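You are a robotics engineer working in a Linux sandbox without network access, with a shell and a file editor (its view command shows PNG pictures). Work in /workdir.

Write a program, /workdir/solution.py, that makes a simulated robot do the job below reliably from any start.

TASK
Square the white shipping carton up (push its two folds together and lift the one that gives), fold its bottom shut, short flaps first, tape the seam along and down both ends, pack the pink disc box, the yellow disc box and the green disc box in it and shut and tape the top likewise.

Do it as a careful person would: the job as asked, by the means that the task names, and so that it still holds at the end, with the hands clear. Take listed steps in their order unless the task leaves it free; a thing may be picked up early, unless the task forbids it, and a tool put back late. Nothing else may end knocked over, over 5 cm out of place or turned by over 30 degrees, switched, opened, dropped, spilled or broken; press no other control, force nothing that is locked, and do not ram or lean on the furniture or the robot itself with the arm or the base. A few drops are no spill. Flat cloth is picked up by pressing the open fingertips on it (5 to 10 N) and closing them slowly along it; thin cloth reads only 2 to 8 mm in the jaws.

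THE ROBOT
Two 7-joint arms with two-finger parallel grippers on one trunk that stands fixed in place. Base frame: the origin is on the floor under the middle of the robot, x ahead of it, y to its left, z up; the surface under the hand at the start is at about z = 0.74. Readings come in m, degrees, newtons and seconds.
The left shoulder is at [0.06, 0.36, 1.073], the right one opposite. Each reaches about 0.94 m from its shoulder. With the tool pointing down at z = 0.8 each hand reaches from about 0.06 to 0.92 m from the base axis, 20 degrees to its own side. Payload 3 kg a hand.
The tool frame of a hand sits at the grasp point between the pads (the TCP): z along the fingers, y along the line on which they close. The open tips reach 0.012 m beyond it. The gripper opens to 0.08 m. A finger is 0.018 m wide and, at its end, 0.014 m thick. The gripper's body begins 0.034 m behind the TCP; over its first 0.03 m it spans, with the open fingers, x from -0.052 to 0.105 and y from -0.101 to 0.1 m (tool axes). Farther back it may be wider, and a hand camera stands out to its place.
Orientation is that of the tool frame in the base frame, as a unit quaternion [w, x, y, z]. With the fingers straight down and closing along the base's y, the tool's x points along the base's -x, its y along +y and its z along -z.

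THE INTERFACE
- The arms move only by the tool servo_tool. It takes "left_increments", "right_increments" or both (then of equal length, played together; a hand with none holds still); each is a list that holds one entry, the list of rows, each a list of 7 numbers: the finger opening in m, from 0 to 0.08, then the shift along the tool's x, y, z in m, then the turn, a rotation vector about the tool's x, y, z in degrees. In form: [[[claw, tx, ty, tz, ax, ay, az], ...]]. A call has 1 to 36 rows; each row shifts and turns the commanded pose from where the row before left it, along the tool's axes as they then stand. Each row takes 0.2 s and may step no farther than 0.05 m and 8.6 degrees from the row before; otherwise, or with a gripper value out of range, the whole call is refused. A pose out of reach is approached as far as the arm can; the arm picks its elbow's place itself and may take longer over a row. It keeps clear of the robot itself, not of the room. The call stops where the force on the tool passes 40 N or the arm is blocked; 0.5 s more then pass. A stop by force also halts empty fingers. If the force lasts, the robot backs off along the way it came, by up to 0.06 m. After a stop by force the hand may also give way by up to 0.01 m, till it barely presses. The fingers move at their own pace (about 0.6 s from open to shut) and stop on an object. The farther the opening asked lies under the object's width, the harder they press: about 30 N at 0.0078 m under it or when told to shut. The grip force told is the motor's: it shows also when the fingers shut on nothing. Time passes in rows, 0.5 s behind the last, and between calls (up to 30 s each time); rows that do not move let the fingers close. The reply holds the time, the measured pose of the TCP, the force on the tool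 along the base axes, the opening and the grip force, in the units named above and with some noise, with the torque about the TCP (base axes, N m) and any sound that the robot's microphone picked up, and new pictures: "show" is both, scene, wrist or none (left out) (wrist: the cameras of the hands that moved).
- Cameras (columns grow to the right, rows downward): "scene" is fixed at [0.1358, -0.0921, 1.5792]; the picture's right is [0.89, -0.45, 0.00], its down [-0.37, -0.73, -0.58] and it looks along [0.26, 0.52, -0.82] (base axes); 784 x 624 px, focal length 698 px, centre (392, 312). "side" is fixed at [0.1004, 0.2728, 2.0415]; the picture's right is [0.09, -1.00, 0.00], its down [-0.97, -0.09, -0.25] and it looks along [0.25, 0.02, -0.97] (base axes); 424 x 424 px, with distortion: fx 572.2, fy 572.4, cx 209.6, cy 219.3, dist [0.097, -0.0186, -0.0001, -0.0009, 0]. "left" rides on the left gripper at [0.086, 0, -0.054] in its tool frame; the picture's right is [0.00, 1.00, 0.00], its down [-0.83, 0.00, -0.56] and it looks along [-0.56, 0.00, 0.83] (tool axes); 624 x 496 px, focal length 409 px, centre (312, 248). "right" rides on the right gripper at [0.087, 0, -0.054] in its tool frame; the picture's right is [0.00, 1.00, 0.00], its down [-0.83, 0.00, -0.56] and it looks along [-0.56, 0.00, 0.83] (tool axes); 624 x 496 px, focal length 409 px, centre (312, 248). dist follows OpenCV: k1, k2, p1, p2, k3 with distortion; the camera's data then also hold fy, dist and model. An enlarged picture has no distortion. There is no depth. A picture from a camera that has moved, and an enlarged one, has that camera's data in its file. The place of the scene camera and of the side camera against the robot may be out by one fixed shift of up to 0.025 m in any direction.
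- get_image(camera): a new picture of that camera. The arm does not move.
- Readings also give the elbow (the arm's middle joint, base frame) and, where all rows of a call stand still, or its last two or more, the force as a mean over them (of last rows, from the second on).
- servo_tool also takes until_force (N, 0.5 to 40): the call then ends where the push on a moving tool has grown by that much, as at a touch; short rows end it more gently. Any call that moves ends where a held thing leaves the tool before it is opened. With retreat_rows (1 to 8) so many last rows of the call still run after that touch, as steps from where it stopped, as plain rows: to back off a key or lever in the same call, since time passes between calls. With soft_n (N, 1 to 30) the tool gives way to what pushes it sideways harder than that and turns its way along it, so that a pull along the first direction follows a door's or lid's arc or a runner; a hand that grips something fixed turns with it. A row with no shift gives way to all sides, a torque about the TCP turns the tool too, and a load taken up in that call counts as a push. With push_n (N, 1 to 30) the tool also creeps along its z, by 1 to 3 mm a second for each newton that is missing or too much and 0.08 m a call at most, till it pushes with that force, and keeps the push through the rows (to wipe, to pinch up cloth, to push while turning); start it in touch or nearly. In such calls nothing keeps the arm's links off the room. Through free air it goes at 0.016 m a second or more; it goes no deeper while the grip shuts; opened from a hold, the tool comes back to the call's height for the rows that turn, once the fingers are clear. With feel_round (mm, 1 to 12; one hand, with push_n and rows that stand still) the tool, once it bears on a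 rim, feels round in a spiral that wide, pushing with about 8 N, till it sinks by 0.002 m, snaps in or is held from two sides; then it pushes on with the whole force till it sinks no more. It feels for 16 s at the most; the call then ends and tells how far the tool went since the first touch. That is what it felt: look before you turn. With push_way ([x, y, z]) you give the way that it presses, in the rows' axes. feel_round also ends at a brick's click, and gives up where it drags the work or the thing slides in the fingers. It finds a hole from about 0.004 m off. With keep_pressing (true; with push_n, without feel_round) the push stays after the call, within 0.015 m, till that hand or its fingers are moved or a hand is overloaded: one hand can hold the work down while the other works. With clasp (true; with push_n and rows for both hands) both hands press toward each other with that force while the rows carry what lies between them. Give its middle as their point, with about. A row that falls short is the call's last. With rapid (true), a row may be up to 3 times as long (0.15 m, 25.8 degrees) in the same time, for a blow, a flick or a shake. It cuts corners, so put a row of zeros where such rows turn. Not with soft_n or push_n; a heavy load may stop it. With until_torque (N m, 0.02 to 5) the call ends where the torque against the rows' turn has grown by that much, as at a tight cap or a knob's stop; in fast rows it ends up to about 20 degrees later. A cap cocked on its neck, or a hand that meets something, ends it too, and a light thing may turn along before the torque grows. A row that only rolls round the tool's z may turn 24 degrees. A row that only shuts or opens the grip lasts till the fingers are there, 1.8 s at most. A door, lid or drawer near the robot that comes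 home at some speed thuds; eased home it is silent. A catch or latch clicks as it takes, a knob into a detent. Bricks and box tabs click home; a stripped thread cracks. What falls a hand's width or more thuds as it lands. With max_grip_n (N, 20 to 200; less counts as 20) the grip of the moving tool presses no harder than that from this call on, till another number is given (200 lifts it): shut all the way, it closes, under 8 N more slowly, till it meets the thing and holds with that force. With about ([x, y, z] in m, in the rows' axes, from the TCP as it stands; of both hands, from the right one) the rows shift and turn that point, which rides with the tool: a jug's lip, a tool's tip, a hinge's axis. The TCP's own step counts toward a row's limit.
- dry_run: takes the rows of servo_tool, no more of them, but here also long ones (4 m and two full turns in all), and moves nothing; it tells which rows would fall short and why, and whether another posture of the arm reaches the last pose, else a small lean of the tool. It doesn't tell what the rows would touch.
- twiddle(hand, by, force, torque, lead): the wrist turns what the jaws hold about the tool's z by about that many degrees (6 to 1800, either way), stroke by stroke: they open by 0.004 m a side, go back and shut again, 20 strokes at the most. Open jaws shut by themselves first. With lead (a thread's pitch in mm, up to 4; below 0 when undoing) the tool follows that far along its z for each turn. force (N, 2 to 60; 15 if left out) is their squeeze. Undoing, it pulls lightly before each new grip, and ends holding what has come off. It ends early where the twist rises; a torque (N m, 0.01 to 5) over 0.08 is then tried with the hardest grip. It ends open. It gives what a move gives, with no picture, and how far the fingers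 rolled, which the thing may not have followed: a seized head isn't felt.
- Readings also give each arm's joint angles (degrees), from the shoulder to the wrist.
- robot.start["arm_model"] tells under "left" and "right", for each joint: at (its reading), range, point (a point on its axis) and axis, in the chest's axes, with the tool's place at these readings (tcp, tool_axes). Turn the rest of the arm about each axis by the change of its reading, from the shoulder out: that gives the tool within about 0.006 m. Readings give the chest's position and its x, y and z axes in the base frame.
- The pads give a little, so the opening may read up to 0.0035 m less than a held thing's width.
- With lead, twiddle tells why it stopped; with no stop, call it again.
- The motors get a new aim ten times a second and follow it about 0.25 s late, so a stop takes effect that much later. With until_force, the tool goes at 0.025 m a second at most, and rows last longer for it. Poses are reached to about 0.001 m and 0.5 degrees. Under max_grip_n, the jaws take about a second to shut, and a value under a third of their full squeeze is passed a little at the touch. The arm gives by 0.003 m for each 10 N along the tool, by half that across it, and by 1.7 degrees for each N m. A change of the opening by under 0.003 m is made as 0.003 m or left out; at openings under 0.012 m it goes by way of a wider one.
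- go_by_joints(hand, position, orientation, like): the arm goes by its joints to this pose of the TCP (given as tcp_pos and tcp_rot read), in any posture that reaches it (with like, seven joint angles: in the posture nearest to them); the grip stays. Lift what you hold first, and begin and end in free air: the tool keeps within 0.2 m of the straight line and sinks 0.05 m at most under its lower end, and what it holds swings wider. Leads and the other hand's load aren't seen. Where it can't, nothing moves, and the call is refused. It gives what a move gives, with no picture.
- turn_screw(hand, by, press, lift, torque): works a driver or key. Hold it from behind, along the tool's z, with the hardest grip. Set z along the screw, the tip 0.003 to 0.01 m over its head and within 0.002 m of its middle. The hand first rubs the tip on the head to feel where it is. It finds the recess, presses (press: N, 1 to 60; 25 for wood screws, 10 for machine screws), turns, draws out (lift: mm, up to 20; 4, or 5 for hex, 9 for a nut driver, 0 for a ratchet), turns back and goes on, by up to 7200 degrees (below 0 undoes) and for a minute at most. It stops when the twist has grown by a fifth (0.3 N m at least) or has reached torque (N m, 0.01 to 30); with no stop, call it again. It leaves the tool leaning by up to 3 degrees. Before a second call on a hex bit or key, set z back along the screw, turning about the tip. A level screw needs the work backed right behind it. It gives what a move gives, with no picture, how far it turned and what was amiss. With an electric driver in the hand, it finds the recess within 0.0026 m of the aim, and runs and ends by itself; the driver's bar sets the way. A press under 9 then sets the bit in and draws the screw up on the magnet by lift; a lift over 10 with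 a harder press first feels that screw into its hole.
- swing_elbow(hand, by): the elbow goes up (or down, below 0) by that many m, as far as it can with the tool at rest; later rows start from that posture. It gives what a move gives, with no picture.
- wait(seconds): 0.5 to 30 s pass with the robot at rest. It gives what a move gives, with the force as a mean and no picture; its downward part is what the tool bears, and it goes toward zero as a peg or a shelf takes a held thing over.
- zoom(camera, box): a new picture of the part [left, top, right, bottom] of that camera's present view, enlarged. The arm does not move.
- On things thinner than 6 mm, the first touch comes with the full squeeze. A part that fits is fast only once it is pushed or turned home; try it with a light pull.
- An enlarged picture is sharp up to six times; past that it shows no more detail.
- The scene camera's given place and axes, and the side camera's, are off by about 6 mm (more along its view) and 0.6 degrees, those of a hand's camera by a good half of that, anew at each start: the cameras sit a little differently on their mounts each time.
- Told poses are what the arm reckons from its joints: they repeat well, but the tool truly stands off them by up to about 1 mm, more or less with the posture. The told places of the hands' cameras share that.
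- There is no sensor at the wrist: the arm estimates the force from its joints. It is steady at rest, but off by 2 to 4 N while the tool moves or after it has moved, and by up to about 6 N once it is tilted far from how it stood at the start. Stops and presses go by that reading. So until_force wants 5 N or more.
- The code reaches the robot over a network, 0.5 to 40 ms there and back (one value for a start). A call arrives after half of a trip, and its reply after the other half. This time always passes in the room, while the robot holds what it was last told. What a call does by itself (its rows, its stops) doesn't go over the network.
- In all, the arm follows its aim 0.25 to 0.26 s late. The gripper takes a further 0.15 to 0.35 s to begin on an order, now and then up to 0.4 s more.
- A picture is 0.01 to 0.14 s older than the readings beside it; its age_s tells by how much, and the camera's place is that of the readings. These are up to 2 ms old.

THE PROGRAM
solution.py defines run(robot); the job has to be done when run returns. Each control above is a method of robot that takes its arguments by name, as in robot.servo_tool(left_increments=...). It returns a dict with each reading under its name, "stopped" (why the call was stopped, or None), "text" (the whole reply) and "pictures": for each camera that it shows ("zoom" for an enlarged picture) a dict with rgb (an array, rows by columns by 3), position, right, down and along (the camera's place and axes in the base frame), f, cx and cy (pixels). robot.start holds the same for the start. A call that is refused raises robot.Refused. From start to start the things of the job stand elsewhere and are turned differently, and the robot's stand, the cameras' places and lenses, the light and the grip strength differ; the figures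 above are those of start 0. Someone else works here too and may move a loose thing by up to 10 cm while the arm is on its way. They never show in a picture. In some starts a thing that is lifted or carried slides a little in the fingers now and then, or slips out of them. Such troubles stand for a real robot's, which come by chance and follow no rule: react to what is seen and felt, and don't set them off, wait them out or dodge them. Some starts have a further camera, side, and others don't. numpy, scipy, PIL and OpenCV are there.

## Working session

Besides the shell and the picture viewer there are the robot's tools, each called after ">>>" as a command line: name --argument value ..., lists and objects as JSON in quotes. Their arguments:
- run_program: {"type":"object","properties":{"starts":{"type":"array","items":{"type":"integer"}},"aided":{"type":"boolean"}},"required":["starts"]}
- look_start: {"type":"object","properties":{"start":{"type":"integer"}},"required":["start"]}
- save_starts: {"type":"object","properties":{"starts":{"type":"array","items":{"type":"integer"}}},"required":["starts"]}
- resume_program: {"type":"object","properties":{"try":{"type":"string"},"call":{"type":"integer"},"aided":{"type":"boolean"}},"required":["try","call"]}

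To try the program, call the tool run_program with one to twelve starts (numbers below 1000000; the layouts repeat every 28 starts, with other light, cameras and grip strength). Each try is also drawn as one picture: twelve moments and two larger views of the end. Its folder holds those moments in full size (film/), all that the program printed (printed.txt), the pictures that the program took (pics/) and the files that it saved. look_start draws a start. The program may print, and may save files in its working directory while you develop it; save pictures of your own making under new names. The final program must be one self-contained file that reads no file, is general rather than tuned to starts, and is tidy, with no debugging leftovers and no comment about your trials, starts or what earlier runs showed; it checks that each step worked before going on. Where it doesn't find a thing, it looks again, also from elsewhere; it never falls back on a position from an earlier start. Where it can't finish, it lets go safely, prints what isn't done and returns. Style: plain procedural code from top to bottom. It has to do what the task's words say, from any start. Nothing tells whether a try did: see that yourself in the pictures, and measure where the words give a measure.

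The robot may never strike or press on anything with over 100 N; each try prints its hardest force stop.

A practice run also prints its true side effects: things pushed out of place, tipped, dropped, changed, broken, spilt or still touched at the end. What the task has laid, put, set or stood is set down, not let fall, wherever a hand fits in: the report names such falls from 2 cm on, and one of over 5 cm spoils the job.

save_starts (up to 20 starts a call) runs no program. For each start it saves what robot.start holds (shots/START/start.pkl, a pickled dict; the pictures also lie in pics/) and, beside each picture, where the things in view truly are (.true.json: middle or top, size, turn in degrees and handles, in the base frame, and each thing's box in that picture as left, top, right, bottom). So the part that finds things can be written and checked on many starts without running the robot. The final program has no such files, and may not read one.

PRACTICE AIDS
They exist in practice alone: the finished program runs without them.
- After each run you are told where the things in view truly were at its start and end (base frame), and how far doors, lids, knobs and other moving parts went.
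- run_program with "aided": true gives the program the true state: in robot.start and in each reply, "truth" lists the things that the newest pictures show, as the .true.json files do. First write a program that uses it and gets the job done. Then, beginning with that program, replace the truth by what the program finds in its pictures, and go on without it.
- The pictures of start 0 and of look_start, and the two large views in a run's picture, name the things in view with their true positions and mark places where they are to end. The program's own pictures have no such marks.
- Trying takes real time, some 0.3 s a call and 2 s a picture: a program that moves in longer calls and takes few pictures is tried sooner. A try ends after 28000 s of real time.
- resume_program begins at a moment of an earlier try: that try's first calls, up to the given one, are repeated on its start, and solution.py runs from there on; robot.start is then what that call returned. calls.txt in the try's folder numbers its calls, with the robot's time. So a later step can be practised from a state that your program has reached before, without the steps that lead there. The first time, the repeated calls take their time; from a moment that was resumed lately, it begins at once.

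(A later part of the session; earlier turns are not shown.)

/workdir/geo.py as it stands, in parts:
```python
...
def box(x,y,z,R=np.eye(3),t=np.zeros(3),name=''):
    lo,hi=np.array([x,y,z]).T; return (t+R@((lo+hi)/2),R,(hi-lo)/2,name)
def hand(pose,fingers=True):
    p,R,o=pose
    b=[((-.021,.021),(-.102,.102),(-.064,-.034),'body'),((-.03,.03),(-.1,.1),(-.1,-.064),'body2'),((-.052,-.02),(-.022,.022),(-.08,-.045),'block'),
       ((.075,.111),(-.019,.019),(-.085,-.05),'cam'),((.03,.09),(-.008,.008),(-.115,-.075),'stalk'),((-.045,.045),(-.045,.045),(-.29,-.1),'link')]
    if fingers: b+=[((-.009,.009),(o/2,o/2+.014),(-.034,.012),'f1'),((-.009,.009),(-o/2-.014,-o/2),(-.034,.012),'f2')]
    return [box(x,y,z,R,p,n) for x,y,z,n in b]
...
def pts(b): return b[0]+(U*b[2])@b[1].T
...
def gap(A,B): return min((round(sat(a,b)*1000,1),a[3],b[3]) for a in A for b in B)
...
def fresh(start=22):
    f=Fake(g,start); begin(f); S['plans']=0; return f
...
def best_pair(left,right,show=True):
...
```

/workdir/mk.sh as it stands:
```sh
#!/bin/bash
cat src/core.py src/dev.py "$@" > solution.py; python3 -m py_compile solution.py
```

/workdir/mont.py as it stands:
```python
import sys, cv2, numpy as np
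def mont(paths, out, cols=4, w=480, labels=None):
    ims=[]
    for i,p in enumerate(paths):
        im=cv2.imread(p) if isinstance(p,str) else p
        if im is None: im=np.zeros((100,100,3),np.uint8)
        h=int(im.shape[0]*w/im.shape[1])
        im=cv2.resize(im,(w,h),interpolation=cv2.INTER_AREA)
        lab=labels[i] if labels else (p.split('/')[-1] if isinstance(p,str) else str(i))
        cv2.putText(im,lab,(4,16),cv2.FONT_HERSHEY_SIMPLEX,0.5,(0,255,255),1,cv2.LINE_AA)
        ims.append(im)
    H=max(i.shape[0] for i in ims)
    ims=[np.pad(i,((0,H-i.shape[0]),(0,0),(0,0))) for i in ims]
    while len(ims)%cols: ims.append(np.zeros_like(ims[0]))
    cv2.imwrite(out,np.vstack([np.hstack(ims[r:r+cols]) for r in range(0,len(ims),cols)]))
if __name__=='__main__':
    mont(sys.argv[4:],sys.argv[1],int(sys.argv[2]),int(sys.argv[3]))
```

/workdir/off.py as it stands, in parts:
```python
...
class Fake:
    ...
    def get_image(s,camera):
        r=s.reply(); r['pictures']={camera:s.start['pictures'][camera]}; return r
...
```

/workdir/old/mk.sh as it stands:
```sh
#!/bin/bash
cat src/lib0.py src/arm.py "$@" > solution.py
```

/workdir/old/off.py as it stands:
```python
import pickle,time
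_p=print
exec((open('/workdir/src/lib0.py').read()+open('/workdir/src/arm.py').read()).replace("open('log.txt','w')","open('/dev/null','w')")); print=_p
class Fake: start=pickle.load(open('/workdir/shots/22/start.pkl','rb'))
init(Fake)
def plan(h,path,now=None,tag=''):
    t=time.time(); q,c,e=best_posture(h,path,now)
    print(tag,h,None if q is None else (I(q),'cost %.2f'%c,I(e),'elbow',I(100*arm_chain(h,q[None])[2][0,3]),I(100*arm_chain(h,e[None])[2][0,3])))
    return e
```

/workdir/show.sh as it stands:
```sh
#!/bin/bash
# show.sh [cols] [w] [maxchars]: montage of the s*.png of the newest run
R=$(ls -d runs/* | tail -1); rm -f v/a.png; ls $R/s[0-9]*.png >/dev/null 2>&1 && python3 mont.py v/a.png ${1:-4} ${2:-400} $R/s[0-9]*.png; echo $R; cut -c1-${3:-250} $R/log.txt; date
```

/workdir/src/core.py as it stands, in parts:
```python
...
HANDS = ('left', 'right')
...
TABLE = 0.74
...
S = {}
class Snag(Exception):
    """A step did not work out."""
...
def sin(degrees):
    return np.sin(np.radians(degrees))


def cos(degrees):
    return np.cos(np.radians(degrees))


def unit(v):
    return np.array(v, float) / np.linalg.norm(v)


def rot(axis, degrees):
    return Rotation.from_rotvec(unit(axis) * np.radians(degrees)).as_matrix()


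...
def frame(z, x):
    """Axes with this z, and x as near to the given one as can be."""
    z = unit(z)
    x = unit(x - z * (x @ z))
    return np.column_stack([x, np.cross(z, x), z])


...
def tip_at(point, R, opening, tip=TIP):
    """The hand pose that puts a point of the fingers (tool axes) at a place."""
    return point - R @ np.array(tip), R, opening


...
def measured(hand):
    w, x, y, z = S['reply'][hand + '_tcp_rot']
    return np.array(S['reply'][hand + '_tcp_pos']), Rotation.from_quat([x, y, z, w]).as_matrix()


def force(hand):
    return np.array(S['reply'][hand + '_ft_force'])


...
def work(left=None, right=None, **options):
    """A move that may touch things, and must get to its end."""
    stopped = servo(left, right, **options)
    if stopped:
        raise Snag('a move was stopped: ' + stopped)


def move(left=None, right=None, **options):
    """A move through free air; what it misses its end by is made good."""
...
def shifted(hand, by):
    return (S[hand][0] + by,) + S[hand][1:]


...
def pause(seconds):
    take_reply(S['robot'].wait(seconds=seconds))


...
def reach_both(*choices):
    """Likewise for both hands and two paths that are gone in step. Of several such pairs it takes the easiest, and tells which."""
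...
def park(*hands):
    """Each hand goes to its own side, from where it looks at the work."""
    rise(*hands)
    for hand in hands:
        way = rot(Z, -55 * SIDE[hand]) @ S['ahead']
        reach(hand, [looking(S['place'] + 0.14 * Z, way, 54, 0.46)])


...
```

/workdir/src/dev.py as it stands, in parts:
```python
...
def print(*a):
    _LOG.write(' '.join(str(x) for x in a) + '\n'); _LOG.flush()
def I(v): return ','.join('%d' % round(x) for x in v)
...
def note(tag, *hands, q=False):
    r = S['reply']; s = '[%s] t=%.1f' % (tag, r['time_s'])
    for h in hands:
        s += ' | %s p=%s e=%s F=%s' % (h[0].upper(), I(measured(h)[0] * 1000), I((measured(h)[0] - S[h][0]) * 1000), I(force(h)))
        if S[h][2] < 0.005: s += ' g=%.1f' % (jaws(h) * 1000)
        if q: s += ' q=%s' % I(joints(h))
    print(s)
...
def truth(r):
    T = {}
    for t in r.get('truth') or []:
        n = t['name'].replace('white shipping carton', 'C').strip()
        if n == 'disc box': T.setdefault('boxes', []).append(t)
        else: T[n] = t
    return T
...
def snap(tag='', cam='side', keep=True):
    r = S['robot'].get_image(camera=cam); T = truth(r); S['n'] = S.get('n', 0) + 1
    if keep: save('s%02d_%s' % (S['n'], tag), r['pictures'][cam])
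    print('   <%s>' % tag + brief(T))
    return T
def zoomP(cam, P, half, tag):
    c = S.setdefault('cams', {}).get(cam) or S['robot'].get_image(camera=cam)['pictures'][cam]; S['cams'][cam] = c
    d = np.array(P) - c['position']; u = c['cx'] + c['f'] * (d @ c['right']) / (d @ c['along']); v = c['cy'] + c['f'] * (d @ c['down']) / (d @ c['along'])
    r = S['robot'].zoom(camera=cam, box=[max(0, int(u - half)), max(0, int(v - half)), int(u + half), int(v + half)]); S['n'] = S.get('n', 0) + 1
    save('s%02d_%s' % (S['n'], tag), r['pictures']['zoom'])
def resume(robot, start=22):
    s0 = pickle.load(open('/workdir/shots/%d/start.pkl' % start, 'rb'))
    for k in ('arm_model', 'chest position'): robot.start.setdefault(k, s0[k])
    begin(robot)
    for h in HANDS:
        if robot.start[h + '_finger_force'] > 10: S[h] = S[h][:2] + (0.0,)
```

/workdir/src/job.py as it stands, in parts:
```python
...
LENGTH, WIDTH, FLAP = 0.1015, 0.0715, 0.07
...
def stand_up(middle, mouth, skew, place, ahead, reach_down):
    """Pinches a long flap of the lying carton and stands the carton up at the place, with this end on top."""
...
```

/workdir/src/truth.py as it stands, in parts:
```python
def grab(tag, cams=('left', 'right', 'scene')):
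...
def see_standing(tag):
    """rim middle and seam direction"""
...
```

>>> resume_program --try "036_start22" --call 73 --aided true

```text
start 22: the program ran to its end; ended at 369 s after 70 calls; force stops 0; side effects: none; picture: runs/040_start22/film.png
truly, at the start (base frame, m): white shipping carton middle [0.57, 0.19, 0.741], turned -90.0 degrees; disc box middle [0.439, 0.422, 0.778], turned 115.0 degrees; white shipping carton inside top [0.525, 0.19, 0.813], turned -90.0 degrees; disc box middle [0.542, 0.429, 0.778], turned 42.0 degrees; disc box middle [0.754, 0.37, 0.778], turned 150.0 degrees; white shipping carton back bottom flap middle [0.485, 0.05, 0.75], turned to 0.0 degrees (shut 90.0, open 0.0); white shipping carton right bottom flap middle [0.488, 0.02, 0.744], turned to -0.0 degrees (shut 90.0, open 0.0); white shipping carton back wall middle [0.57, 0.05, 0.75], turned to 178.0 degrees (shut 90.0, open 0.0); white shipping carton right wall middle [0.57, 0.02, 0.744], turned to 2.0 degrees (shut 90.0, open 0.0); white shipping carton back top flap middle [0.655, 0.05, 0.75], turned to 0.0 degrees (shut 90.0, open 0.0); white shipping carton right top flap middle [0.652, 0.02, 0.744], turned to -0.0 degrees (shut 90.0, open 0.0); red tape gun middle [0.589, -0.186, 0.769], turned 10.0 degrees; white shipping carton front bottom flap middle [0.485, 0.19, 0.741], turned to 0.0 degrees (shut 90.0, open 0.0); white shipping carton left bottom flap middle [0.488, 0.22, 0.747], turned to 0.0 degrees (shut 90.0, open 0.0); white shipping carton left wall middle [0.57, 0.22, 0.747], turned to 2.0 degrees (shut 90.0, open 0.0); white shipping carton front top flap middle [0.655, 0.19, 0.741], turned to 0.0 degrees (shut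 90.0, open 0.0)
truly, at the end (base frame, m): white shipping carton middle [0.554, 0.192, 0.86], turned -176.0 degrees; disc box middle [0.439, 0.422, 0.778], turned 115.0 degrees; white shipping carton inside top [0.56, 0.12, 0.905], turned -176.0 degrees; disc box middle [0.542, 0.429, 0.778], turned 42.0 degrees; disc box middle [0.754, 0.37, 0.778], turned 150.0 degrees; white shipping carton front bottom flap middle [0.557, 0.156, 0.91], turned to 90.3 degrees (shut 90.0, open 0.0); white shipping carton right bottom flap middle [0.494, 0.115, 0.907], turned to 90.0 degrees (shut 90.0, open 0.0); white shipping carton back bottom flap middle [0.562, 0.084, 0.91], turned to 90.1 degrees (shut 90.0, open 0.0); white shipping carton back wall middle [0.565, 0.049, 0.86], turned to 90.2 degrees (shut 90.0, open 0.0); white shipping carton left bottom flap middle [0.625, 0.125, 0.907], turned to 90.0 degrees (shut 90.0, open 0.0); white shipping carton right wall middle [0.458, 0.112, 0.86], turned to 89.8 degrees (shut 90.0, open 0.0); white shipping carton left wall middle [0.661, 0.128, 0.86], turned to 89.8 degrees (shut 90.0, open 0.0); white shipping carton front top flap middle [0.554, 0.191, 0.775], turned to 1.4 degrees (shut 90.0, open 0.0); white shipping carton right top flap middle [0.458, 0.112, 0.778], turned to 0.2 degrees (shut 90.0, open 0.0); white shipping carton back top flap middle [0.565, 0.049, 0.775], turned to 0.9 degrees (shut 90.0, open 0.0)
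truly, parts that move: white shipping carton back bottom flap turns from 90 (shut) to 0 (open) degrees: 0 at the start, 0 to 90.3 on the way, 90.1 at the end; white shipping carton right bottom flap turns from 90 (shut) to 0 (open) degrees: -0 at the start, -0 to 90 on the way, 90 at the end; white shipping carton back wall turns from 90 (shut) to 0 (open) degrees: 178 at the start, 90.1 to 178 on the way, 90.2 at the end; white shipping carton right wall turns from 90 (shut) to 0 (open) degrees: 2 at the start, 2 to 89.9 on the way, 89.8 at the end; white shipping carton back top flap turns from 90 (shut) to 0 (open) degrees: 0 at the start, 0 to 1.7 on the way, 0.9 at the end; white shipping carton right top flap turns from 90 (shut) to 0 (open) degrees: -0 at the start, -0 to 0.2 on the way, 0.2 at the end; white shipping carton front bottom flap turns from 90 (shut) to 0 (open) degrees: 0 at the start, 0 to 90.3 on the way, 90.3 at the end; white shipping carton left bottom flap turns from 90 (shut) to 0 (open) degrees: 0 at the start, 0 to 90 on the way, 90 at the end
```

```bash
cd /workdir; ./show.sh 3 600
```

```text
runs/040_start22
   <long> fbf=52 bbf=52 rbf=87 rw=90 lbf=87 | C 554,191,860 yaw -176 tilt 90
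   reach left rank 4.7 J 45,-11,-14,127,-3,64,36 -> 67,24,-59,127,77,61,-128 
   reach right rank 1.2 s -4,-12,21,132,4,48,4 -> -36,14,83,139,122,44,-7 
   -122,-60,-8 F 1,-3,-6 g 21.8 []
   -120,-60,-8 F 2,-2,-6 g 21.8 []
   -119,-60,-8 F 2,-2,-6 g 21.8 []
   -118,-60,-8 F 1,-2,-6 g 21.8 []
   -116,-60,-8 F 2,-2,-5 g 21.8 []
   -114,-60,-8 F 4,-1,-6 g 21.8 []
   -113,-60,-8 F 4,-1,-6 g 21.8 []
   -111,-60,-8 F 5,-1,-5 g 21.8 []
   -110,-3,-8 F 4,-2,-6 g 21.8 ['rip']
   -100,10,-8 F 3,-1,-1 g 21.8 ['rip']
   -85,10,-10 F 0,-2,1 g 21.8 []
   -60,9,-12 F 1,-3,1 g 21.8 ['rip']
   -30,9,-15 F 1,-2,-2 g 21.8 ['rip']
   0,8,-18 F 2,-1,-1 g 21.8 ['rip']
   30,8,-2 F 2,-1,3 g 21.8 ['rip']
   60,8,14 F 2,-2,3 g 21.8 ['rip', 'rip']
   100,8,36 F 1,-1,1 g 22.1 ['rip', 'rip']
   124,3,50 F 1,-2,-6 g 21.8 []
   124,-8,56 F 0,-1,-4 g 21.8 []
   122,-8,56 F 0,-1,-5 g 21.8 []
   121,-8,56 F 0,-2,-5 g 21.8 []
   120,-8,56 F 0,-1,-4 g 21.8 []
   118,-8,56 F 0,-1,-4 g 21.8 []
   116,-8,56 F 0,-1,-5 g 21.8 []
   115,-8,56 F -2,-2,-5 g 21.8 []
   113,-8,56 F -3,-2,-6 g 21.8 ['rip']
   112,-8,56 F -5,-3,-5 g 21.8 []
   111,-60,56 F -3,-2,-4 g 22.1 ['rip', 'rip']
   112,-60,48 F -1,-2,-5 g 22.1 []
   112,-60,44 F -2,-2,-6 g 22.1 []
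   112,-60,40 F -4,-2,-5 g 22.1 ['snap']
[over] t=348.4 | R p=557,-211,1021 e=-1,-1,0 F=0,1,-4 g=21.8 q=-20,-8,36,138,6,37,2
     !! t=355.9 stopped in row 7 (right hand): the force on the tool changed by as much as was asked; the commanded pose now lies on the row's lin
[down] t=355.9 | R p=558,-210,772 e=0,0,0 F=0,0,-1 g=21.8
   reach left rank 1.5 J -13,-31,20,128,12,80,-53 -> -13,-31,20,128,12,80,-53 
   <taped> fbf=90 rbf=90 bbf=90 lbf=90 rw=90 | C 554,192,860 yaw -176 tilt 90
   <end> fbf=90 rbf=90 bbf=90 lbf=90 rw=90 | C 554,192,860 yaw -176 tilt 90
   <end> fbf=90 rbf=90 bbf=90 lbf=90 rw=90 | C 554,192,860 yaw -176 tilt 90
   <end> fbf=90 rbf=90 bbf=90 lbf=90 rw=90 | C 554,192,860 yaw -176 tilt 90
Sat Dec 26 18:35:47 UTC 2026
```

View /workdir/v/a.png

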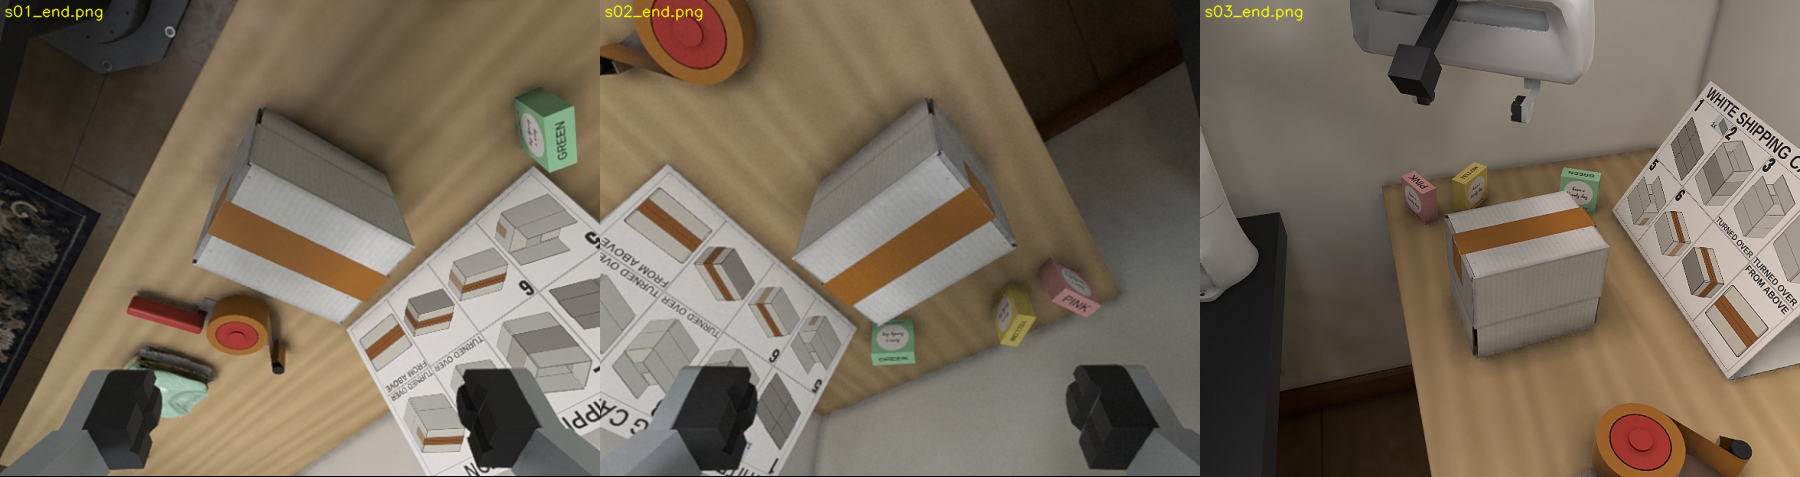

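```bash
cd /workdir; tail -6 runs/040_start22/calls.txt; cat > t1.py <<'EOF'
from geo import *
f=fresh(); S['place']=np.array([0.56,0.12,TABLE]); park('right','left')
def clasp(c,ahead,e,w0,cam,pre=0.0,up=0.875):
    left=np.cross(Z,ahead); out=[]
    for inward in (-left,left):
        path=[]
        for a,lift in ((0,0),(0,0.04),(30,0.06),(60,0.06),(90,0.04),(90,0)):
            w=-ahead*cos(w0+a)+Z*sin(w0+a)
            z0=up+(0.843-up)*a/90+lift
            p=np.array([c[0],c[1],z0])-inward*(0.073-pre)
            R=frame(inward*cos(e)-w*sin(e),cam*(inward*sin(e)+w*cos(e)))
            path.append(tip_at(p,R,0.08,(0.009*cam,0,0.012)))
        out.append(path)
    return out
for c in ((0.45,0.12),(0.57,0.12)):
  for e in (25,35,45,55):
    for w0 in (30,45):
      for cam in (1,-1):
        L,Rr=clasp(c,X,e,w0,cam)
        W=[box((-.103,.103),(-.073,.073),(0,.1715),np.eye(3),np.array([*c,TABLE]),'C')]
        low=lambda pose:min(pts(b)[:,2].min() for b in hand(pose,False))
        print(c,e,w0,cam,'rank %.1f'%best_pair(L,Rr,False),'gap',gap(hand(L[0],False),W),'low %.3f %.3f'%(low(L[0]),low(L[-1])))
EOF
python3 t1.py
```

```text
138 368.5 s get_image
139 368.5 s get_image
140 368.5 s get_image
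141 368.6 s get_image
142 368.6 s get_image
143 368.6 s get_image
(0.45, 0.12) 25 30 1 rank 2.1 gap (np.float64(16.6), 'cam', 'C') low 0.783 0.785
(0.45, 0.12) 25 30 -1 rank 99.0 gap (np.float64(33.5), 'block', 'C') low 0.783 0.762
(0.45, 0.12) 25 45 1 rank 3.7 gap (np.float64(29.6), 'cam', 'C') low 0.797 0.765
(0.45, 0.12) 25 45 -1 rank 99.0 gap (np.float64(33.5), 'block', 'C') low 0.797 0.765
(0.45, 0.12) 35 30 1 rank 1.6 gap (np.float64(0.9), 'cam', 'C') low 0.788 0.794
(0.45, 0.12) 35 30 -1 rank 99.0 gap (np.float64(22.0), 'block', 'C') low 0.788 0.779
(0.45, 0.12) 35 45 1 rank 1.1 gap (np.float64(18.6), 'cam', 'C') low 0.804 0.772
(0.45, 0.12) 35 45 -1 rank 4.7 gap (np.float64(22.0), 'block', 'C') low 0.804 0.772
(0.45, 0.12) 45 30 1 rank 99.0 gap (np.float64(-7.7), 'cam', 'C') low 0.792 0.802
(0.45, 0.12) 45 30 -1 rank 99.0 gap (np.float64(9.9), 'block', 'C') low 0.792 0.798
(0.45, 0.12) 45 45 1 rank 2.1 gap (np.float64(14.1), 'cam', 'C') low 0.811 0.779
(0.45, 0.12) 45 45 -1 rank 7.9 gap (np.float64(9.9), 'block', 'C') low 0.811 0.779
(0.45, 0.12) 55 30 1 rank 99.0 gap (np.float64(-8.6), 'cam', 'C') low 0.797 0.810
(0.45, 0.12) 55 30 -1 rank 99.0 gap (np.float64(-2.5), 'block', 'C') low 0.797 0.810
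(0.45, 0.12) 55 45 1 rank 2.8 gap (np.float64(12.7), 'cam', 'C') low 0.817 0.785
(0.45, 0.12) 55 45 -1 rank 4.5 gap (np.float64(-2.5), 'block', 'C') low 0.817 0.785
(0.57, 0.12) 25 30 1 rank 2.1 gap (np.float64(16.6), 'cam', 'C') low 0.783 0.785
(0.57, 0.12) 25 30 -1 rank 99.0 gap (np.float64(33.5), 'block', 'C') low 0.783 0.762
(0.57, 0.12) 25 45 1 rank 3.7 gap (np.float64(29.6), 'cam', 'C') low 0.797 0.765
(0.57, 0.12) 25 45 -1 rank 4.2 gap (np.float64(33.5), 'block', 'C') low 0.797 0.765
(0.57, 0.12) 35 30 1 rank 0.2 gap (np.float64(0.9), 'cam', 'C') low 0.788 0.794
(0.57, 0.12) 35 30 -1 rank 99.0 gap (np.float64(22.0), 'block', 'C') low 0.788 0.779
(0.57, 0.12) 35 45 1 rank 1.1 gap (np.float64(18.6), 'cam', 'C') low 0.804 0.772
(0.57, 0.12) 35 45 -1 rank 2.3 gap (np.float64(22.0), 'block', 'C') low 0.804 0.772
(0.57, 0.12) 45 30 1 rank 0.7 gap (np.float64(-7.7), 'cam', 'C') low 0.792 0.802
(0.57, 0.12) 45 30 -1 rank 99.0 gap (np.float64(9.9), 'block', 'C') low 0.792 0.798
(0.57, 0.12) 45 45 1 rank 0.4 gap (np.float64(14.1), 'cam', 'C') low 0.811 0.779
(0.57, 0.12) 45 45 -1 rank 2.5 gap (np.float64(9.9), 'block', 'C') low 0.811 0.779
(0.57, 0.12) 55 30 1 rank 99.0 gap (np.float64(-8.6), 'cam', 'C') low 0.797 0.810
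(0.57, 0.12) 55 30 -1 rank 99.0 gap (np.float64(-2.5), 'block', 'C') low 0.797 0.810
(0.57, 0.12) 55 45 1 rank 1.4 gap (np.float64(12.7), 'cam', 'C') low 0.817 0.785
(0.57, 0.12) 55 45 -1 rank 3.2 gap (np.float64(-2.5), 'block', 'C') low 0.817 0.785
```

```bash
cd /workdir; cat >> src/job.py <<'EOF'


# ---------------------------------------------------------------- turning it over and packing

def clasp_pose(middle, axes, inward, press):
    """Both fingertips on a long wall, near the shut end. The axes are the carton's: ahead, left and up while it stands."""
    wrist = unit(axes @ [-1, 0, 1])
    point = middle + axes @ [-0.04, 0, 0.015] + (press - WIDTH - 0.0015) * inward
    return tip_at(point, frame(inward - wrist, inward + wrist), 0.06, (0.009, 0, 0.012))


def tip_over(rim, ahead, place):
    """Takes the carton between both hands and lays it on its far end, with its mouth toward the robot. Gives its middle."""
    left, standing = np.cross(Z, ahead), rim - 0.05 * Z
    lying = place + (LENGTH + 0.0015) * Z

    def clasped(share, lift, press):
        axes = rot(left, 90 * share) @ np.column_stack([ahead, left, Z])
        return [clasp_pose(standing + (lying - standing) * share + lift * Z, axes, way, press) for way in (-left, left)]

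    def carry(press):
        keys = ((0, 0.025), (0.15, 0.04), (0.3, 0.048), (0.5, 0.052), (0.7, 0.048), (0.85, 0.04), (1, 0.025), (1, -0.001))
        return [list(path) for path in zip(*(clasped(share, lift, press) for share, lift in keys))]

    reach_both([[first] + path[::2] for first, path in zip(clasped(0, 0, -0.03), carry(0))])
    move(*clasped(0, 0, -0.03), step=0.02)
    work(*clasped(0, 0, -0.008), step=0.008, hold=3)
    free = force('left') - force('right')
    for press in np.arange(0.001, 0.011, 0.001):
        work(*clasped(0, 0, press), step=0.004, hold=3)
        note('press %.3f' % press, 'left', 'right')
        if (force('left') - force('right') - free) @ left > 14:
            break
    else:
        raise Snag('the carton is not between the hands')
    for k in range(0, 8, 2):
        work(*[p[k:k + 2] for p in carry(press)], step=0.006, turn=3, hold=2)
        note('carry', 'left', 'right'); snap('carry', 'scene')
    work(*clasped(1, 0, -0.03), step=0.006)
    park('right', 'left')
    return lying
EOF
cat > src/x1.py <<'EOF'
def run(robot):
    resume(robot); S['plans']=2; S['watch']=('C',); S['quiet']=1
    S['place']=np.array([0.56,0.12,TABLE])
    rim,ahead=see_standing('taped')
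    lying=tip_over(rim,ahead,S['place'])
    grab('lying'); snap('lying','scene')
    stand_up(lying,-ahead,0,S['place'],X,0.053)
    see_standing('upright'); snap('end','scene')
EOF
./mk.sh src/job.py src/truth.py src/x1.py; sed -n 135,138p runs/040_start22/calls.txt
```

```text
135 364.3 s servo_tool
136 367.3 s go_by_joints
137 368.5 s servo_tool
138 368.5 s get_image
```

>>> resume_program --try "040_start22" --call 137 --aided true

```text
start 22: the program crashed; ended at 398 s after 20 calls; force stops 1, the hardest at 47 N; side effects: order is still touched; order back is still touched; order back bottom is still touched; order front bottom is still touched; picture: runs/041_start22/film.png
truly, at the start (base frame, m): white shipping carton middle [0.57, 0.19, 0.741], turned -90.0 degrees; disc box middle [0.439, 0.422, 0.778], turned 115.0 degrees; white shipping carton inside top [0.525, 0.19, 0.813], turned -90.0 degrees; disc box middle [0.542, 0.429, 0.778], turned 42.0 degrees; disc box middle [0.754, 0.37, 0.778], turned 150.0 degrees; white shipping carton back bottom flap middle [0.485, 0.05, 0.75], turned to 0.0 degrees (shut 90.0, open 0.0); white shipping carton right bottom flap middle [0.488, 0.02, 0.744], turned to -0.0 degrees (shut 90.0, open 0.0); white shipping carton back wall middle [0.57, 0.05, 0.75], turned to 178.0 degrees (shut 90.0, open 0.0); white shipping carton right wall middle [0.57, 0.02, 0.744], turned to 2.0 degrees (shut 90.0, open 0.0); white shipping carton back top flap middle [0.655, 0.05, 0.75], turned to 0.0 degrees (shut 90.0, open 0.0); white shipping carton right top flap middle [0.652, 0.02, 0.744], turned to -0.0 degrees (shut 90.0, open 0.0); red tape gun middle [0.589, -0.186, 0.769], turned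 10.0 degrees; white shipping carton front bottom flap middle [0.485, 0.19, 0.741], turned to 0.0 degrees (shut 90.0, open 0.0); white shipping carton left bottom flap middle [0.488, 0.22, 0.747], turned to 0.0 degrees (shut 90.0, open 0.0); white shipping carton left wall middle [0.57, 0.22, 0.747], turned to 2.0 degrees (shut 90.0, open 0.0); white shipping carton front top flap middle [0.655, 0.19, 0.741], turned to 0.0 degrees (shut 90.0, open 0.0)
truly, at the end (base frame, m): white shipping carton middle [0.546, 0.191, 0.861], turned -175.0 degrees; disc box middle [0.439, 0.422, 0.778], turned 115.0 degrees; white shipping carton inside top [0.553, 0.12, 0.906], turned -175.0 degrees; disc box middle [0.542, 0.429, 0.778], turned 42.0 degrees; disc box middle [0.754, 0.37, 0.778], turned 150.0 degrees; white shipping carton front bottom flap middle [0.55, 0.156, 0.911], turned to 90.2 degrees (shut 90.0, open 0.0); white shipping carton back bottom flap middle [0.554, 0.084, 0.911], turned to 90.0 degrees (shut 90.0, open 0.0); white shipping carton back wall middle [0.557, 0.049, 0.861], turned to 90.7 degrees (shut 90.0, open 0.0); white shipping carton left bottom flap middle [0.618, 0.126, 0.907], turned to 89.9 degrees (shut 90.0, open 0.0); white shipping carton right bottom flap middle [0.486, 0.114, 0.909], turned to 89.9 degrees (shut 90.0, open 0.0); white shipping carton left wall middle [0.653, 0.128, 0.86], turned to 89.3 degrees (shut 90.0, open 0.0); white shipping carton back top flap middle [0.556, 0.048, 0.776], turned to -0.3 degrees (shut 90.0, open 0.0); white shipping carton front top flap middle [0.546, 0.19, 0.776], turned to 1.2 degrees (shut 90.0, open 0.0); white shipping carton right wall middle [0.45, 0.112, 0.863], turned to 89.3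 degrees (shut 90.0, open 0.0); white shipping carton left top flap middle [0.652, 0.128, 0.778], turned to 0.0 degrees (shut 90.0, open 0.0); white shipping carton right top flap middle [0.45, 0.112, 0.78], turned to 0.2 degrees (shut 90.0, open 0.0)
truly, parts that move: white shipping carton back bottom flap turns from 90 (shut) to 0 (open) degrees: 0 at the start, 0 to 90.4 on the way, 90 at the end; white shipping carton right bottom flap turns from 90 (shut) to 0 (open) degrees: -0 at the start, -0 to 90 on the way, 89.9 at the end; white shipping carton back wall turns from 90 (shut) to 0 (open) degrees: 178 at the start, 90.1 to 178 on the way, 90.7 at the end; white shipping carton right wall turns from 90 (shut) to 0 (open) degrees: 2 at the start, 2 to 89.9 on the way, 89.3 at the end; white shipping carton back top flap turns from 90 (shut) to 0 (open) degrees: 0 at the start, -0.3 to 2 on the way, -0.3 at the end; white shipping carton right top flap turns from 90 (shut) to 0 (open) degrees: -0 at the start, -0 to 0.2 on the way, 0.2 at the end; white shipping carton front bottom flap turns from 90 (shut) to 0 (open) degrees: 0 at the start, 0 to 90.3 on the way, 90.2 at the end; white shipping carton left bottom flap turns from 90 (shut) to 0 (open) degrees: 0 at the start, 0 to 90 on the way, 89.9 at the end
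Traceback (most recent call last):
  File "solution.py", line 748, in run
    lying=tip_over(rim,ahead,S['place'])
  File "solution.py", line 708, in tip_over
    work(*[p[k:k + 2] for p in carry(press)], step=0.006, turn=3, hold=2)
    ~~~~^^^^^^^^^^^^^^^^^^^^^^^^^^^^^^^^^^^^^^^^^^^^^^^^^^^^^^^^^^^^^^^^^
  File "solution.py", line 155, in work
    raise Snag('a move was stopped: ' + stopped)
<run_path>.Snag: a move was stopped: stopped in row 4 (left hand): the force on the tool passed its limit at 47 N (the readings are from after the stop); the commanded pose is now the measured one
```

```bash
cd /workdir; ./show.sh 3 520
```

```text
runs/041_start22
   <taped> fbf=90 rbf=90 bbf=90 lbf=90 rw=89 | C 554,191,860 yaw -175 tilt 90
   reach right rank 1.0 J 42,-8,-2,131,96,17,19 -> 24,42,-2,89,58,83,101 
[press 0.001] t=383.2 | L p=511,204,878 e=0,2,1 F=2,2,-3 | R p=526,28,877 e=0,-2,1 F=0,-4,-1
[press 0.002] t=384.6 | L p=511,205,878 e=0,3,1 F=1,4,-2 | R p=526,28,878 e=1,-2,1 F=1,-7,-1
[press 0.003] t=385.9 | L p=511,204,877 e=0,4,1 F=1,5,-2 | R p=525,28,877 e=1,-3,1 F=1,-8,-1
[press 0.004] t=387.2 | L p=511,204,877 e=-1,5,1 F=1,7,-2 | R p=525,28,877 e=0,-4,1 F=2,-10,-2
[carry] t=390.1 | L p=517,204,924 e=0,4,1 F=1,6,-2 | R p=531,29,924 e=1,-4,1 F=0,-9,-1
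   <carry> bbf=90 fbf=90 rbf=90 rw=89 lbf=90 | C 554,191,860 yaw -175 tilt 90
[carry] t=393.3 | L p=535,206,946 e=0,4,1 F=0,7,-1 | R p=550,31,946 e=1,-4,1 F=1,-11,-2
   <carry> fbf=90 bbf=90 rbf=90 rw=89 lbf=90 | C 552,191,880 yaw -175 tilt 90
[carry] t=396.4 | L p=559,204,936 e=0,0,7 F=-2,-2,16 | R p=573,37,936 e=0,0,6 F=-1,-1,10
   <carry> fbf=90 bbf=90 lbf=90 rbf=90 rw=89 | C 540,190,861 yaw -175 tilt 90
     !! t=397.7 stopped in row 4 (left hand): the force on the tool passed its limit at 47 N (the readings are from after the stop); the commanded
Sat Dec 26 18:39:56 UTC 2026
```

View /workdir/v/a.png

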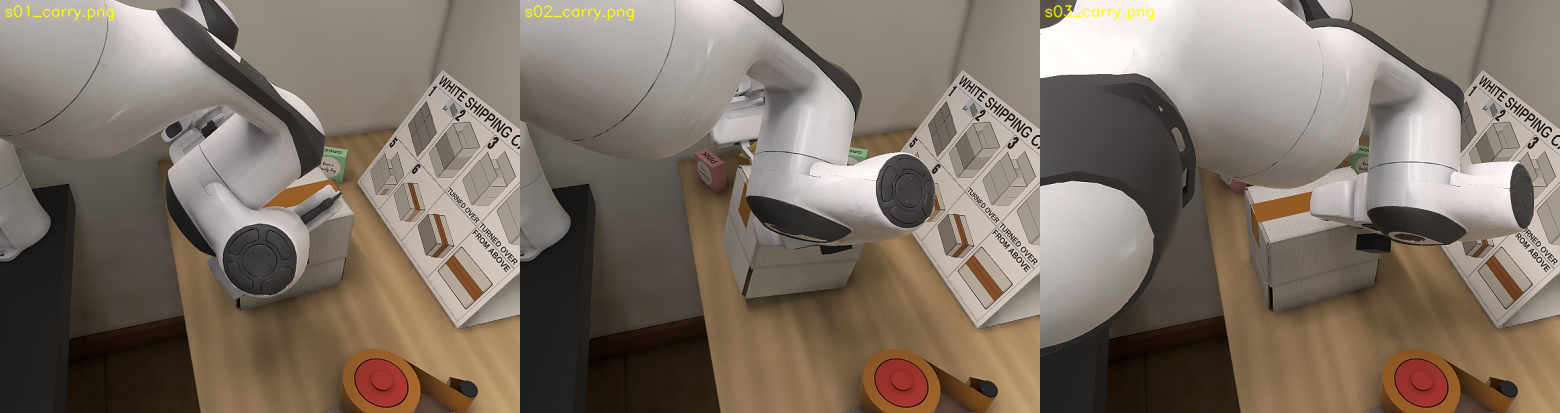

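```bash
cd /workdir; cat runs/041_start22/calls.txt | sed -n 138,160p; cat > src/x1.py <<'EOF'
def run(robot):
    resume(robot); S['plans']=2; S['watch']=('C',); S['quiet']=1
    for h in HANDS: S[h]=S[h][:2]+(0.06,)
    S['left']=shifted('left',-0.0045*Y); S['right']=shifted('right',0.004*Y)
    S['left0']=S['left']
    for k in range(8):
        work(shifted('left',0.003*Z),shifted('right',0.003*Z),hold=3); note('up','left','right'); print(I(np.array(S['reply']['left_torque'])*100),I(np.array(S['reply']['right_torque'])*100)); snap('up','side',keep=k==7)
    snap('l','left'); snap('r','right')
EOF
./mk.sh src/job.py src/truth.py src/x1.py
```

```text
138 368.6 s get_image
139 368.6 s get_image
140 368.7 s get_image
141 371.5 s go_by_joints
142 372.7 s servo_tool
143 375.5 s go_by_joints
144 376.7 s servo_tool
145 379.8 s servo_tool
146 381.5 s servo_tool
147 383.2 s servo_tool
148 384.6 s servo_tool
149 385.9 s servo_tool
150 387.2 s servo_tool
151 390.1 s servo_tool
152 390.1 s get_image
153 393.3 s servo_tool
154 393.3 s get_image
155 396.4 s servo_tool
156 396.4 s get_image
157 397.7 s servo_tool
```

>>> resume_program --try "041_start22" --call 150 --aided true

```text
start 22: the program ran to its end; ended at 398 s after 18 calls; force stops 0; side effects: order is still touched; order back is still touched; picture: runs/042_start22/film.png
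truly, at the start (base frame, m): white shipping carton middle [0.57, 0.19, 0.741], turned -90.0 degrees; disc box middle [0.439, 0.422, 0.778], turned 115.0 degrees; white shipping carton inside top [0.525, 0.19, 0.813], turned -90.0 degrees; disc box middle [0.542, 0.429, 0.778], turned 42.0 degrees; disc box middle [0.754, 0.37, 0.778], turned 150.0 degrees; white shipping carton back bottom flap middle [0.485, 0.05, 0.75], turned to 0.0 degrees (shut 90.0, open 0.0); white shipping carton right bottom flap middle [0.488, 0.02, 0.744], turned to -0.0 degrees (shut 90.0, open 0.0); white shipping carton back wall middle [0.57, 0.05, 0.75], turned to 178.0 degrees (shut 90.0, open 0.0); white shipping carton right wall middle [0.57, 0.02, 0.744], turned to 2.0 degrees (shut 90.0, open 0.0); white shipping carton back top flap middle [0.655, 0.05, 0.75], turned to 0.0 degrees (shut 90.0, open 0.0); white shipping carton right top flap middle [0.652, 0.02, 0.744], turned to -0.0 degrees (shut 90.0, open 0.0); red tape gun middle [0.589, -0.186, 0.769], turned 10.0 degrees; white shipping carton front bottom flap middle [0.485, 0.19, 0.741], turned to 0.0 degrees (shut 90.0, open 0.0); white shipping carton left bottom flap middle [0.488, 0.22, 0.747], turned to 0.0 degrees (shut 90.0, open 0.0); white shipping carton left wall middle [0.57, 0.22, 0.747], turned to 2.0 degrees (shut 90.0, open 0.0); white shipping carton front top flap middle [0.655, 0.19, 0.741], turned to 0.0 degrees (shut 90.0, open 0.0)
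truly, at the end (base frame, m): white shipping carton middle [0.554, 0.19, 0.86], turned -175.0 degrees; disc box middle [0.439, 0.422, 0.778], turned 115.0 degrees; white shipping carton inside top [0.56, 0.119, 0.905], turned -175.0 degrees; disc box middle [0.542, 0.429, 0.778], turned 42.0 degrees; disc box middle [0.754, 0.37, 0.778], turned 150.0 degrees; white shipping carton back wall middle [0.564, 0.048, 0.86], turned to 90.7 degrees (shut 90.0, open 0.0); white shipping carton back bottom flap middle [0.561, 0.083, 0.91], turned to 90.0 degrees (shut 90.0, open 0.0); white shipping carton front bottom flap middle [0.557, 0.155, 0.91], turned to 90.2 degrees (shut 90.0, open 0.0); white shipping carton right bottom flap middle [0.493, 0.113, 0.907], turned to 89.9 degrees (shut 90.0, open 0.0); white shipping carton right wall middle [0.458, 0.111, 0.86], turned to 89.3 degrees (shut 90.0, open 0.0); white shipping carton back top flap middle [0.564, 0.048, 0.775], turned to 1.0 degrees (shut 90.0, open 0.0); white shipping carton left bottom flap middle [0.625, 0.125, 0.907], turned to 89.9 degrees (shut 90.0, open 0.0); white shipping carton left wall middle [0.661, 0.127, 0.86], turned to 89.3 degrees (shut 90.0, open 0.0); white shipping carton left top flap middle [0.661, 0.127, 0.778], turned to 0.0 degrees (shut 90.0, open 0.0); red tape gun middle [0.59, -0.187, 0.769], turned 10.0 degrees; leaflet middle [0.909, 0.12, 0.873], turned -90.0 degrees
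truly, parts that move: white shipping carton back bottom flap turns from 90 (shut) to 0 (open) degrees: 0 at the start, 0 to 90.1 on the way, 90 at the end; white shipping carton right bottom flap turns from 90 (shut) to 0 (open) degrees: -0 at the start, -0 to 90 on the way, 89.9 at the end; white shipping carton back wall turns from 90 (shut) to 0 (open) degrees: 178 at the start, 90.7 to 178 on the way, 90.7 at the end; white shipping carton right wall turns from 90 (shut) to 0 (open) degrees: 2 at the start, 2 to 89.3 on the way, 89.3 at the end; white shipping carton back top flap turns from 90 (shut) to 0 (open) degrees: 0 at the start, 0 to 1.1 on the way, 1 at the end; white shipping carton right top flap turns from 90 (shut) to 0 (open) degrees: -0 at the start, -0 to 0.2 on the way, 0.2 at the end; white shipping carton front bottom flap turns from 90 (shut) to 0 (open) degrees: 0 at the start, 0 to 90.3 on the way, 90.2 at the end; white shipping carton left bottom flap turns from 90 (shut) to 0 (open) degrees: 0 at the start, 0 to 90 on the way, 89.9 at the end
```

```bash
cd /workdir; ./show.sh 3 520
```

```text
runs/042_start22
[up] t=388.5 | L p=511,204,880 e=0,5,0 F=2,6,-3 | R p=526,28,880 e=0,-4,0 F=1,-10,-2
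-13,-23,2 4,26,24
   <up> bbf=90 fbf=90 rbf=90 rw=89 lbf=90 | C 555,190,860 yaw -176 tilt 90
[up] t=389.8 | L p=511,204,884 e=0,5,1 F=2,7,-3 | R p=526,28,883 e=0,-4,0 F=1,-10,-2
-6,-12,-2 1,36,23
   <up> bbf=90 fbf=90 rbf=90 rw=89 lbf=90 | C 555,190,861 yaw -176 tilt 90
[up] t=391.2 | L p=511,204,886 e=0,5,0 F=1,6,-3 | R p=525,28,886 e=0,-4,0 F=1,-10,-2
-13,-1,13 14,10,18
   <up> bbf=90 fbf=90 rbf=90 rw=89 lbf=90 | C 555,190,860 yaw -176 tilt 90
[up] t=392.5 | L p=510,204,889 e=0,5,0 F=1,7,-2 | R p=526,28,889 e=0,-4,0 F=2,-10,-3
-11,-18,9 16,21,28
   <up> bbf=90 fbf=90 rbf=90 rw=89 lbf=90 | C 555,190,860 yaw -176 tilt 90
[up] t=393.8 | L p=511,204,892 e=0,4,0 F=1,7,-3 | R p=525,28,892 e=0,-4,-1 F=2,-8,-2
-8,-8,-22 -21,21,43
   <up> bbf=90 fbf=90 rbf=90 rw=89 lbf=90 | C 555,190,860 yaw -176 tilt 90
[up] t=395.2 | L p=511,204,895 e=0,4,0 F=1,6,-2 | R p=526,28,895 e=0,-4,0 F=1,-9,-3
0,-6,-18 -5,22,64
   <up> bbf=90 fbf=90 rbf=90 rw=89 lbf=90 | C 555,190,860 yaw -176 tilt 90
[up] t=396.5 | L p=511,204,898 e=0,4,-1 F=1,6,-3 | R p=525,29,898 e=0,-3,0 F=2,-9,-3
33,-16,-23 -2,19,57
   <up> bbf=90 fbf=90 rbf=90 rw=89 lbf=90 | C 555,190,860 yaw -176 tilt 90
[up] t=397.8 | L p=511,204,901 e=0,4,0 F=1,7,-3 | R p=525,29,901 e=0,-3,-1 F=1,-10,-2
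8,-14,-19 -16,12,56
   <up> bbf=90 fbf=90 rbf=90 rw=89 lbf=90 | C 554,190,860 yaw -175 tilt 90
   <l> bbf=90 fbf=90 rbf=90 rw=89 lbf=90 | C 554,190,860 yaw -175 tilt 90
   <r> bbf=90 fbf=90 rbf=90 rw=89 lbf=90 | C 554,190,860 yaw -175 tilt 90
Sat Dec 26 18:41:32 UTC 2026
```

View /workdir/v/a.png

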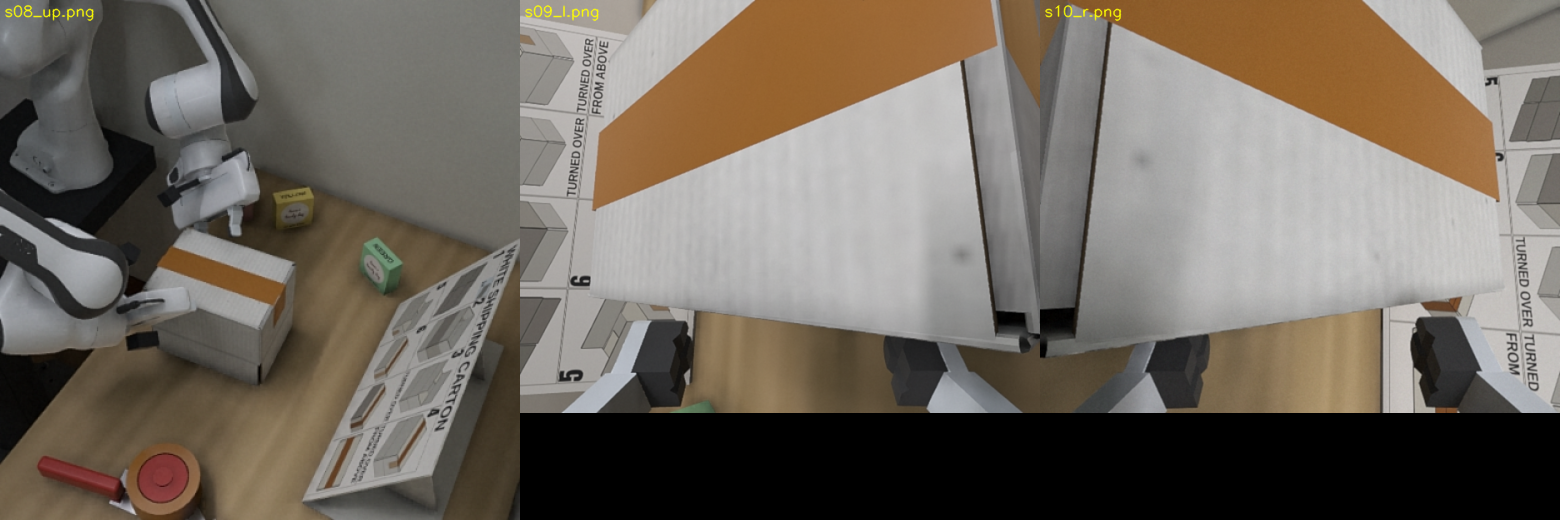

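```bash
cd /workdir; cat > src/x1.py <<'EOF'
def run(robot):
    resume(robot); S['plans']=2; S['watch']=('C',); S['quiet']=1
    for h in HANDS: S[h]=S[h][:2]+(0.06,)
    def F(tag):
        pause(1); T=truth(robot.get_image(camera='side')); print(tag,np.round(force('left'),1),np.round(force('right'),1),I(measured('left')[0]*1000),I(measured('right')[0]*1000),T['C']['centre'])
    F('start')
    for k in range(3):
        work(shifted('left',0.01*Z),shifted('right',0.01*Z),step=0.005); F('up')
        work(shifted('left',-0.01*Z),shifted('right',-0.01*Z),step=0.005); F('down')
        work(shifted('left',-0.003*Y),shifted('right',0.003*Y)); F('squeeze')
    work(shifted('left',0.01*Z),shifted('right',0.01*Z),step=0.005); F('up')
    pause(5); F('later')
    zoomP('side',measured('right')[0],40,'r'); zoomP('side',measured('left')[0],40,'l')
EOF
./mk.sh src/job.py src/truth.py src/x1.py
```

```text
(no output)
```

>>> resume_program --try "041_start22" --call 150 --aided true

```text
start 22: the program ran to its end; ended at 420 s after 38 calls; force stops 0; side effects: order is still touched; order back is still touched; picture: runs/043_start22/film.png
truly, at the start (base frame, m): white shipping carton middle [0.57, 0.19, 0.741], turned -90.0 degrees; disc box middle [0.439, 0.422, 0.778], turned 115.0 degrees; white shipping carton inside top [0.525, 0.19, 0.813], turned -90.0 degrees; disc box middle [0.542, 0.429, 0.778], turned 42.0 degrees; disc box middle [0.754, 0.37, 0.778], turned 150.0 degrees; white shipping carton back bottom flap middle [0.485, 0.05, 0.75], turned to 0.0 degrees (shut 90.0, open 0.0); white shipping carton right bottom flap middle [0.488, 0.02, 0.744], turned to -0.0 degrees (shut 90.0, open 0.0); white shipping carton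 back wall middle [0.57, 0.05, 0.75], turned to 178.0 degrees (shut 90.0, open 0.0); white shipping carton right wall middle [0.57, 0.02, 0.744], turned to 2.0 degrees (shut 90.0, open 0.0); white shipping carton back top flap middle [0.655, 0.05, 0.75], turned to 0.0 degrees (shut 90.0, open 0.0); white shipping carton right top flap middle [0.652, 0.02, 0.744], turned to -0.0 degrees (shut 90.0, open 0.0); red tape gun middle [0.589, -0.186, 0.769], turned 10.0 degrees; white shipping carton front bottom flap middle [0.485, 0.19, 0.741], turned to 0.0 degrees (shut 90.0, open 0.0); white shipping carton left bottom flap middle [0.488, 0.22, 0.747], turned to 0.0 degrees (shut 90.0, open 0.0); white shipping carton left wall middle [0.57, 0.22, 0.747], turned to 2.0 degrees (shut 90.0, open 0.0); white shipping carton front top flap middle [0.655, 0.19, 0.741], turned to 0.0 degrees (shut 90.0, open 0.0)
truly, at the end (base frame, m): white shipping carton middle [0.553, 0.19, 0.862], turned -175.0 degrees; disc box middle [0.439, 0.422, 0.778], turned 115.0 degrees; white shipping carton inside top [0.56, 0.119, 0.906], turned -175.0 degrees; disc box middle [0.542, 0.429, 0.778], turned 42.0 degrees; disc box middle [0.754, 0.37, 0.778], turned 150.0 degrees; white shipping carton back wall middle [0.564, 0.048, 0.86], turned to 90.7 degrees (shut 90.0, open 0.0); white shipping carton back bottom flap middle [0.561, 0.083, 0.911], turned to 89.9 degrees (shut 90.0, open 0.0); white shipping carton front bottom flap middle [0.557, 0.155, 0.911], turned to 90.2 degrees (shut 90.0, open 0.0); white shipping carton right bottom flap middle [0.493, 0.113, 0.908], turned to 89.8 degrees (shut 90.0, open 0.0); white shipping carton right wall middle [0.458, 0.11, 0.861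], turned to 89.3 degrees (shut 90.0, open 0.0); white shipping carton back top flap middle [0.564, 0.048, 0.775], turned to 0.3 degrees (shut 90.0, open 0.0); white shipping carton left bottom flap middle [0.625, 0.125, 0.908], turned to 89.8 degrees (shut 90.0, open 0.0); white shipping carton left wall middle [0.66, 0.128, 0.861], turned to 89.3 degrees (shut 90.0, open 0.0); white shipping carton left top flap middle [0.66, 0.128, 0.779], turned to 0.0 degrees (shut 90.0, open 0.0); red tape gun middle [0.59, -0.187, 0.769], turned 10.0 degrees; leaflet middle [0.909, 0.12, 0.873], turned -90.0 degrees
truly, parts that move: white shipping carton back bottom flap turns from 90 (shut) to 0 (open) degrees: 0 at the start, 0 to 90.1 on the way, 89.9 at the end; white shipping carton right bottom flap turns from 90 (shut) to 0 (open) degrees: -0 at the start, -0 to 90 on the way, 89.8 at the end; white shipping carton back wall turns from 90 (shut) to 0 (open) degrees: 178 at the start, 90.7 to 178 on the way, 90.7 at the end; white shipping carton right wall turns from 90 (shut) to 0 (open) degrees: 2 at the start, 2 to 89.3 on the way, 89.3 at the end; white shipping carton back top flap turns from 90 (shut) to 0 (open) degrees: 0 at the start, 0 to 1 on the way, 0.3 at the end; white shipping carton right top flap turns from 90 (shut) to 0 (open) degrees: -0 at the start, -0 to 0.2 on the way, 0.2 at the end; white shipping carton front bottom flap turns from 90 (shut) to 0 (open) degrees: 0 at the start, 0 to 90.3 on the way, 90.2 at the end; white shipping carton left bottom flap turns from 90 (shut) to 0 (open) degrees: 0 at the start, 0 to 90 on the way, 89.8 at the end
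```

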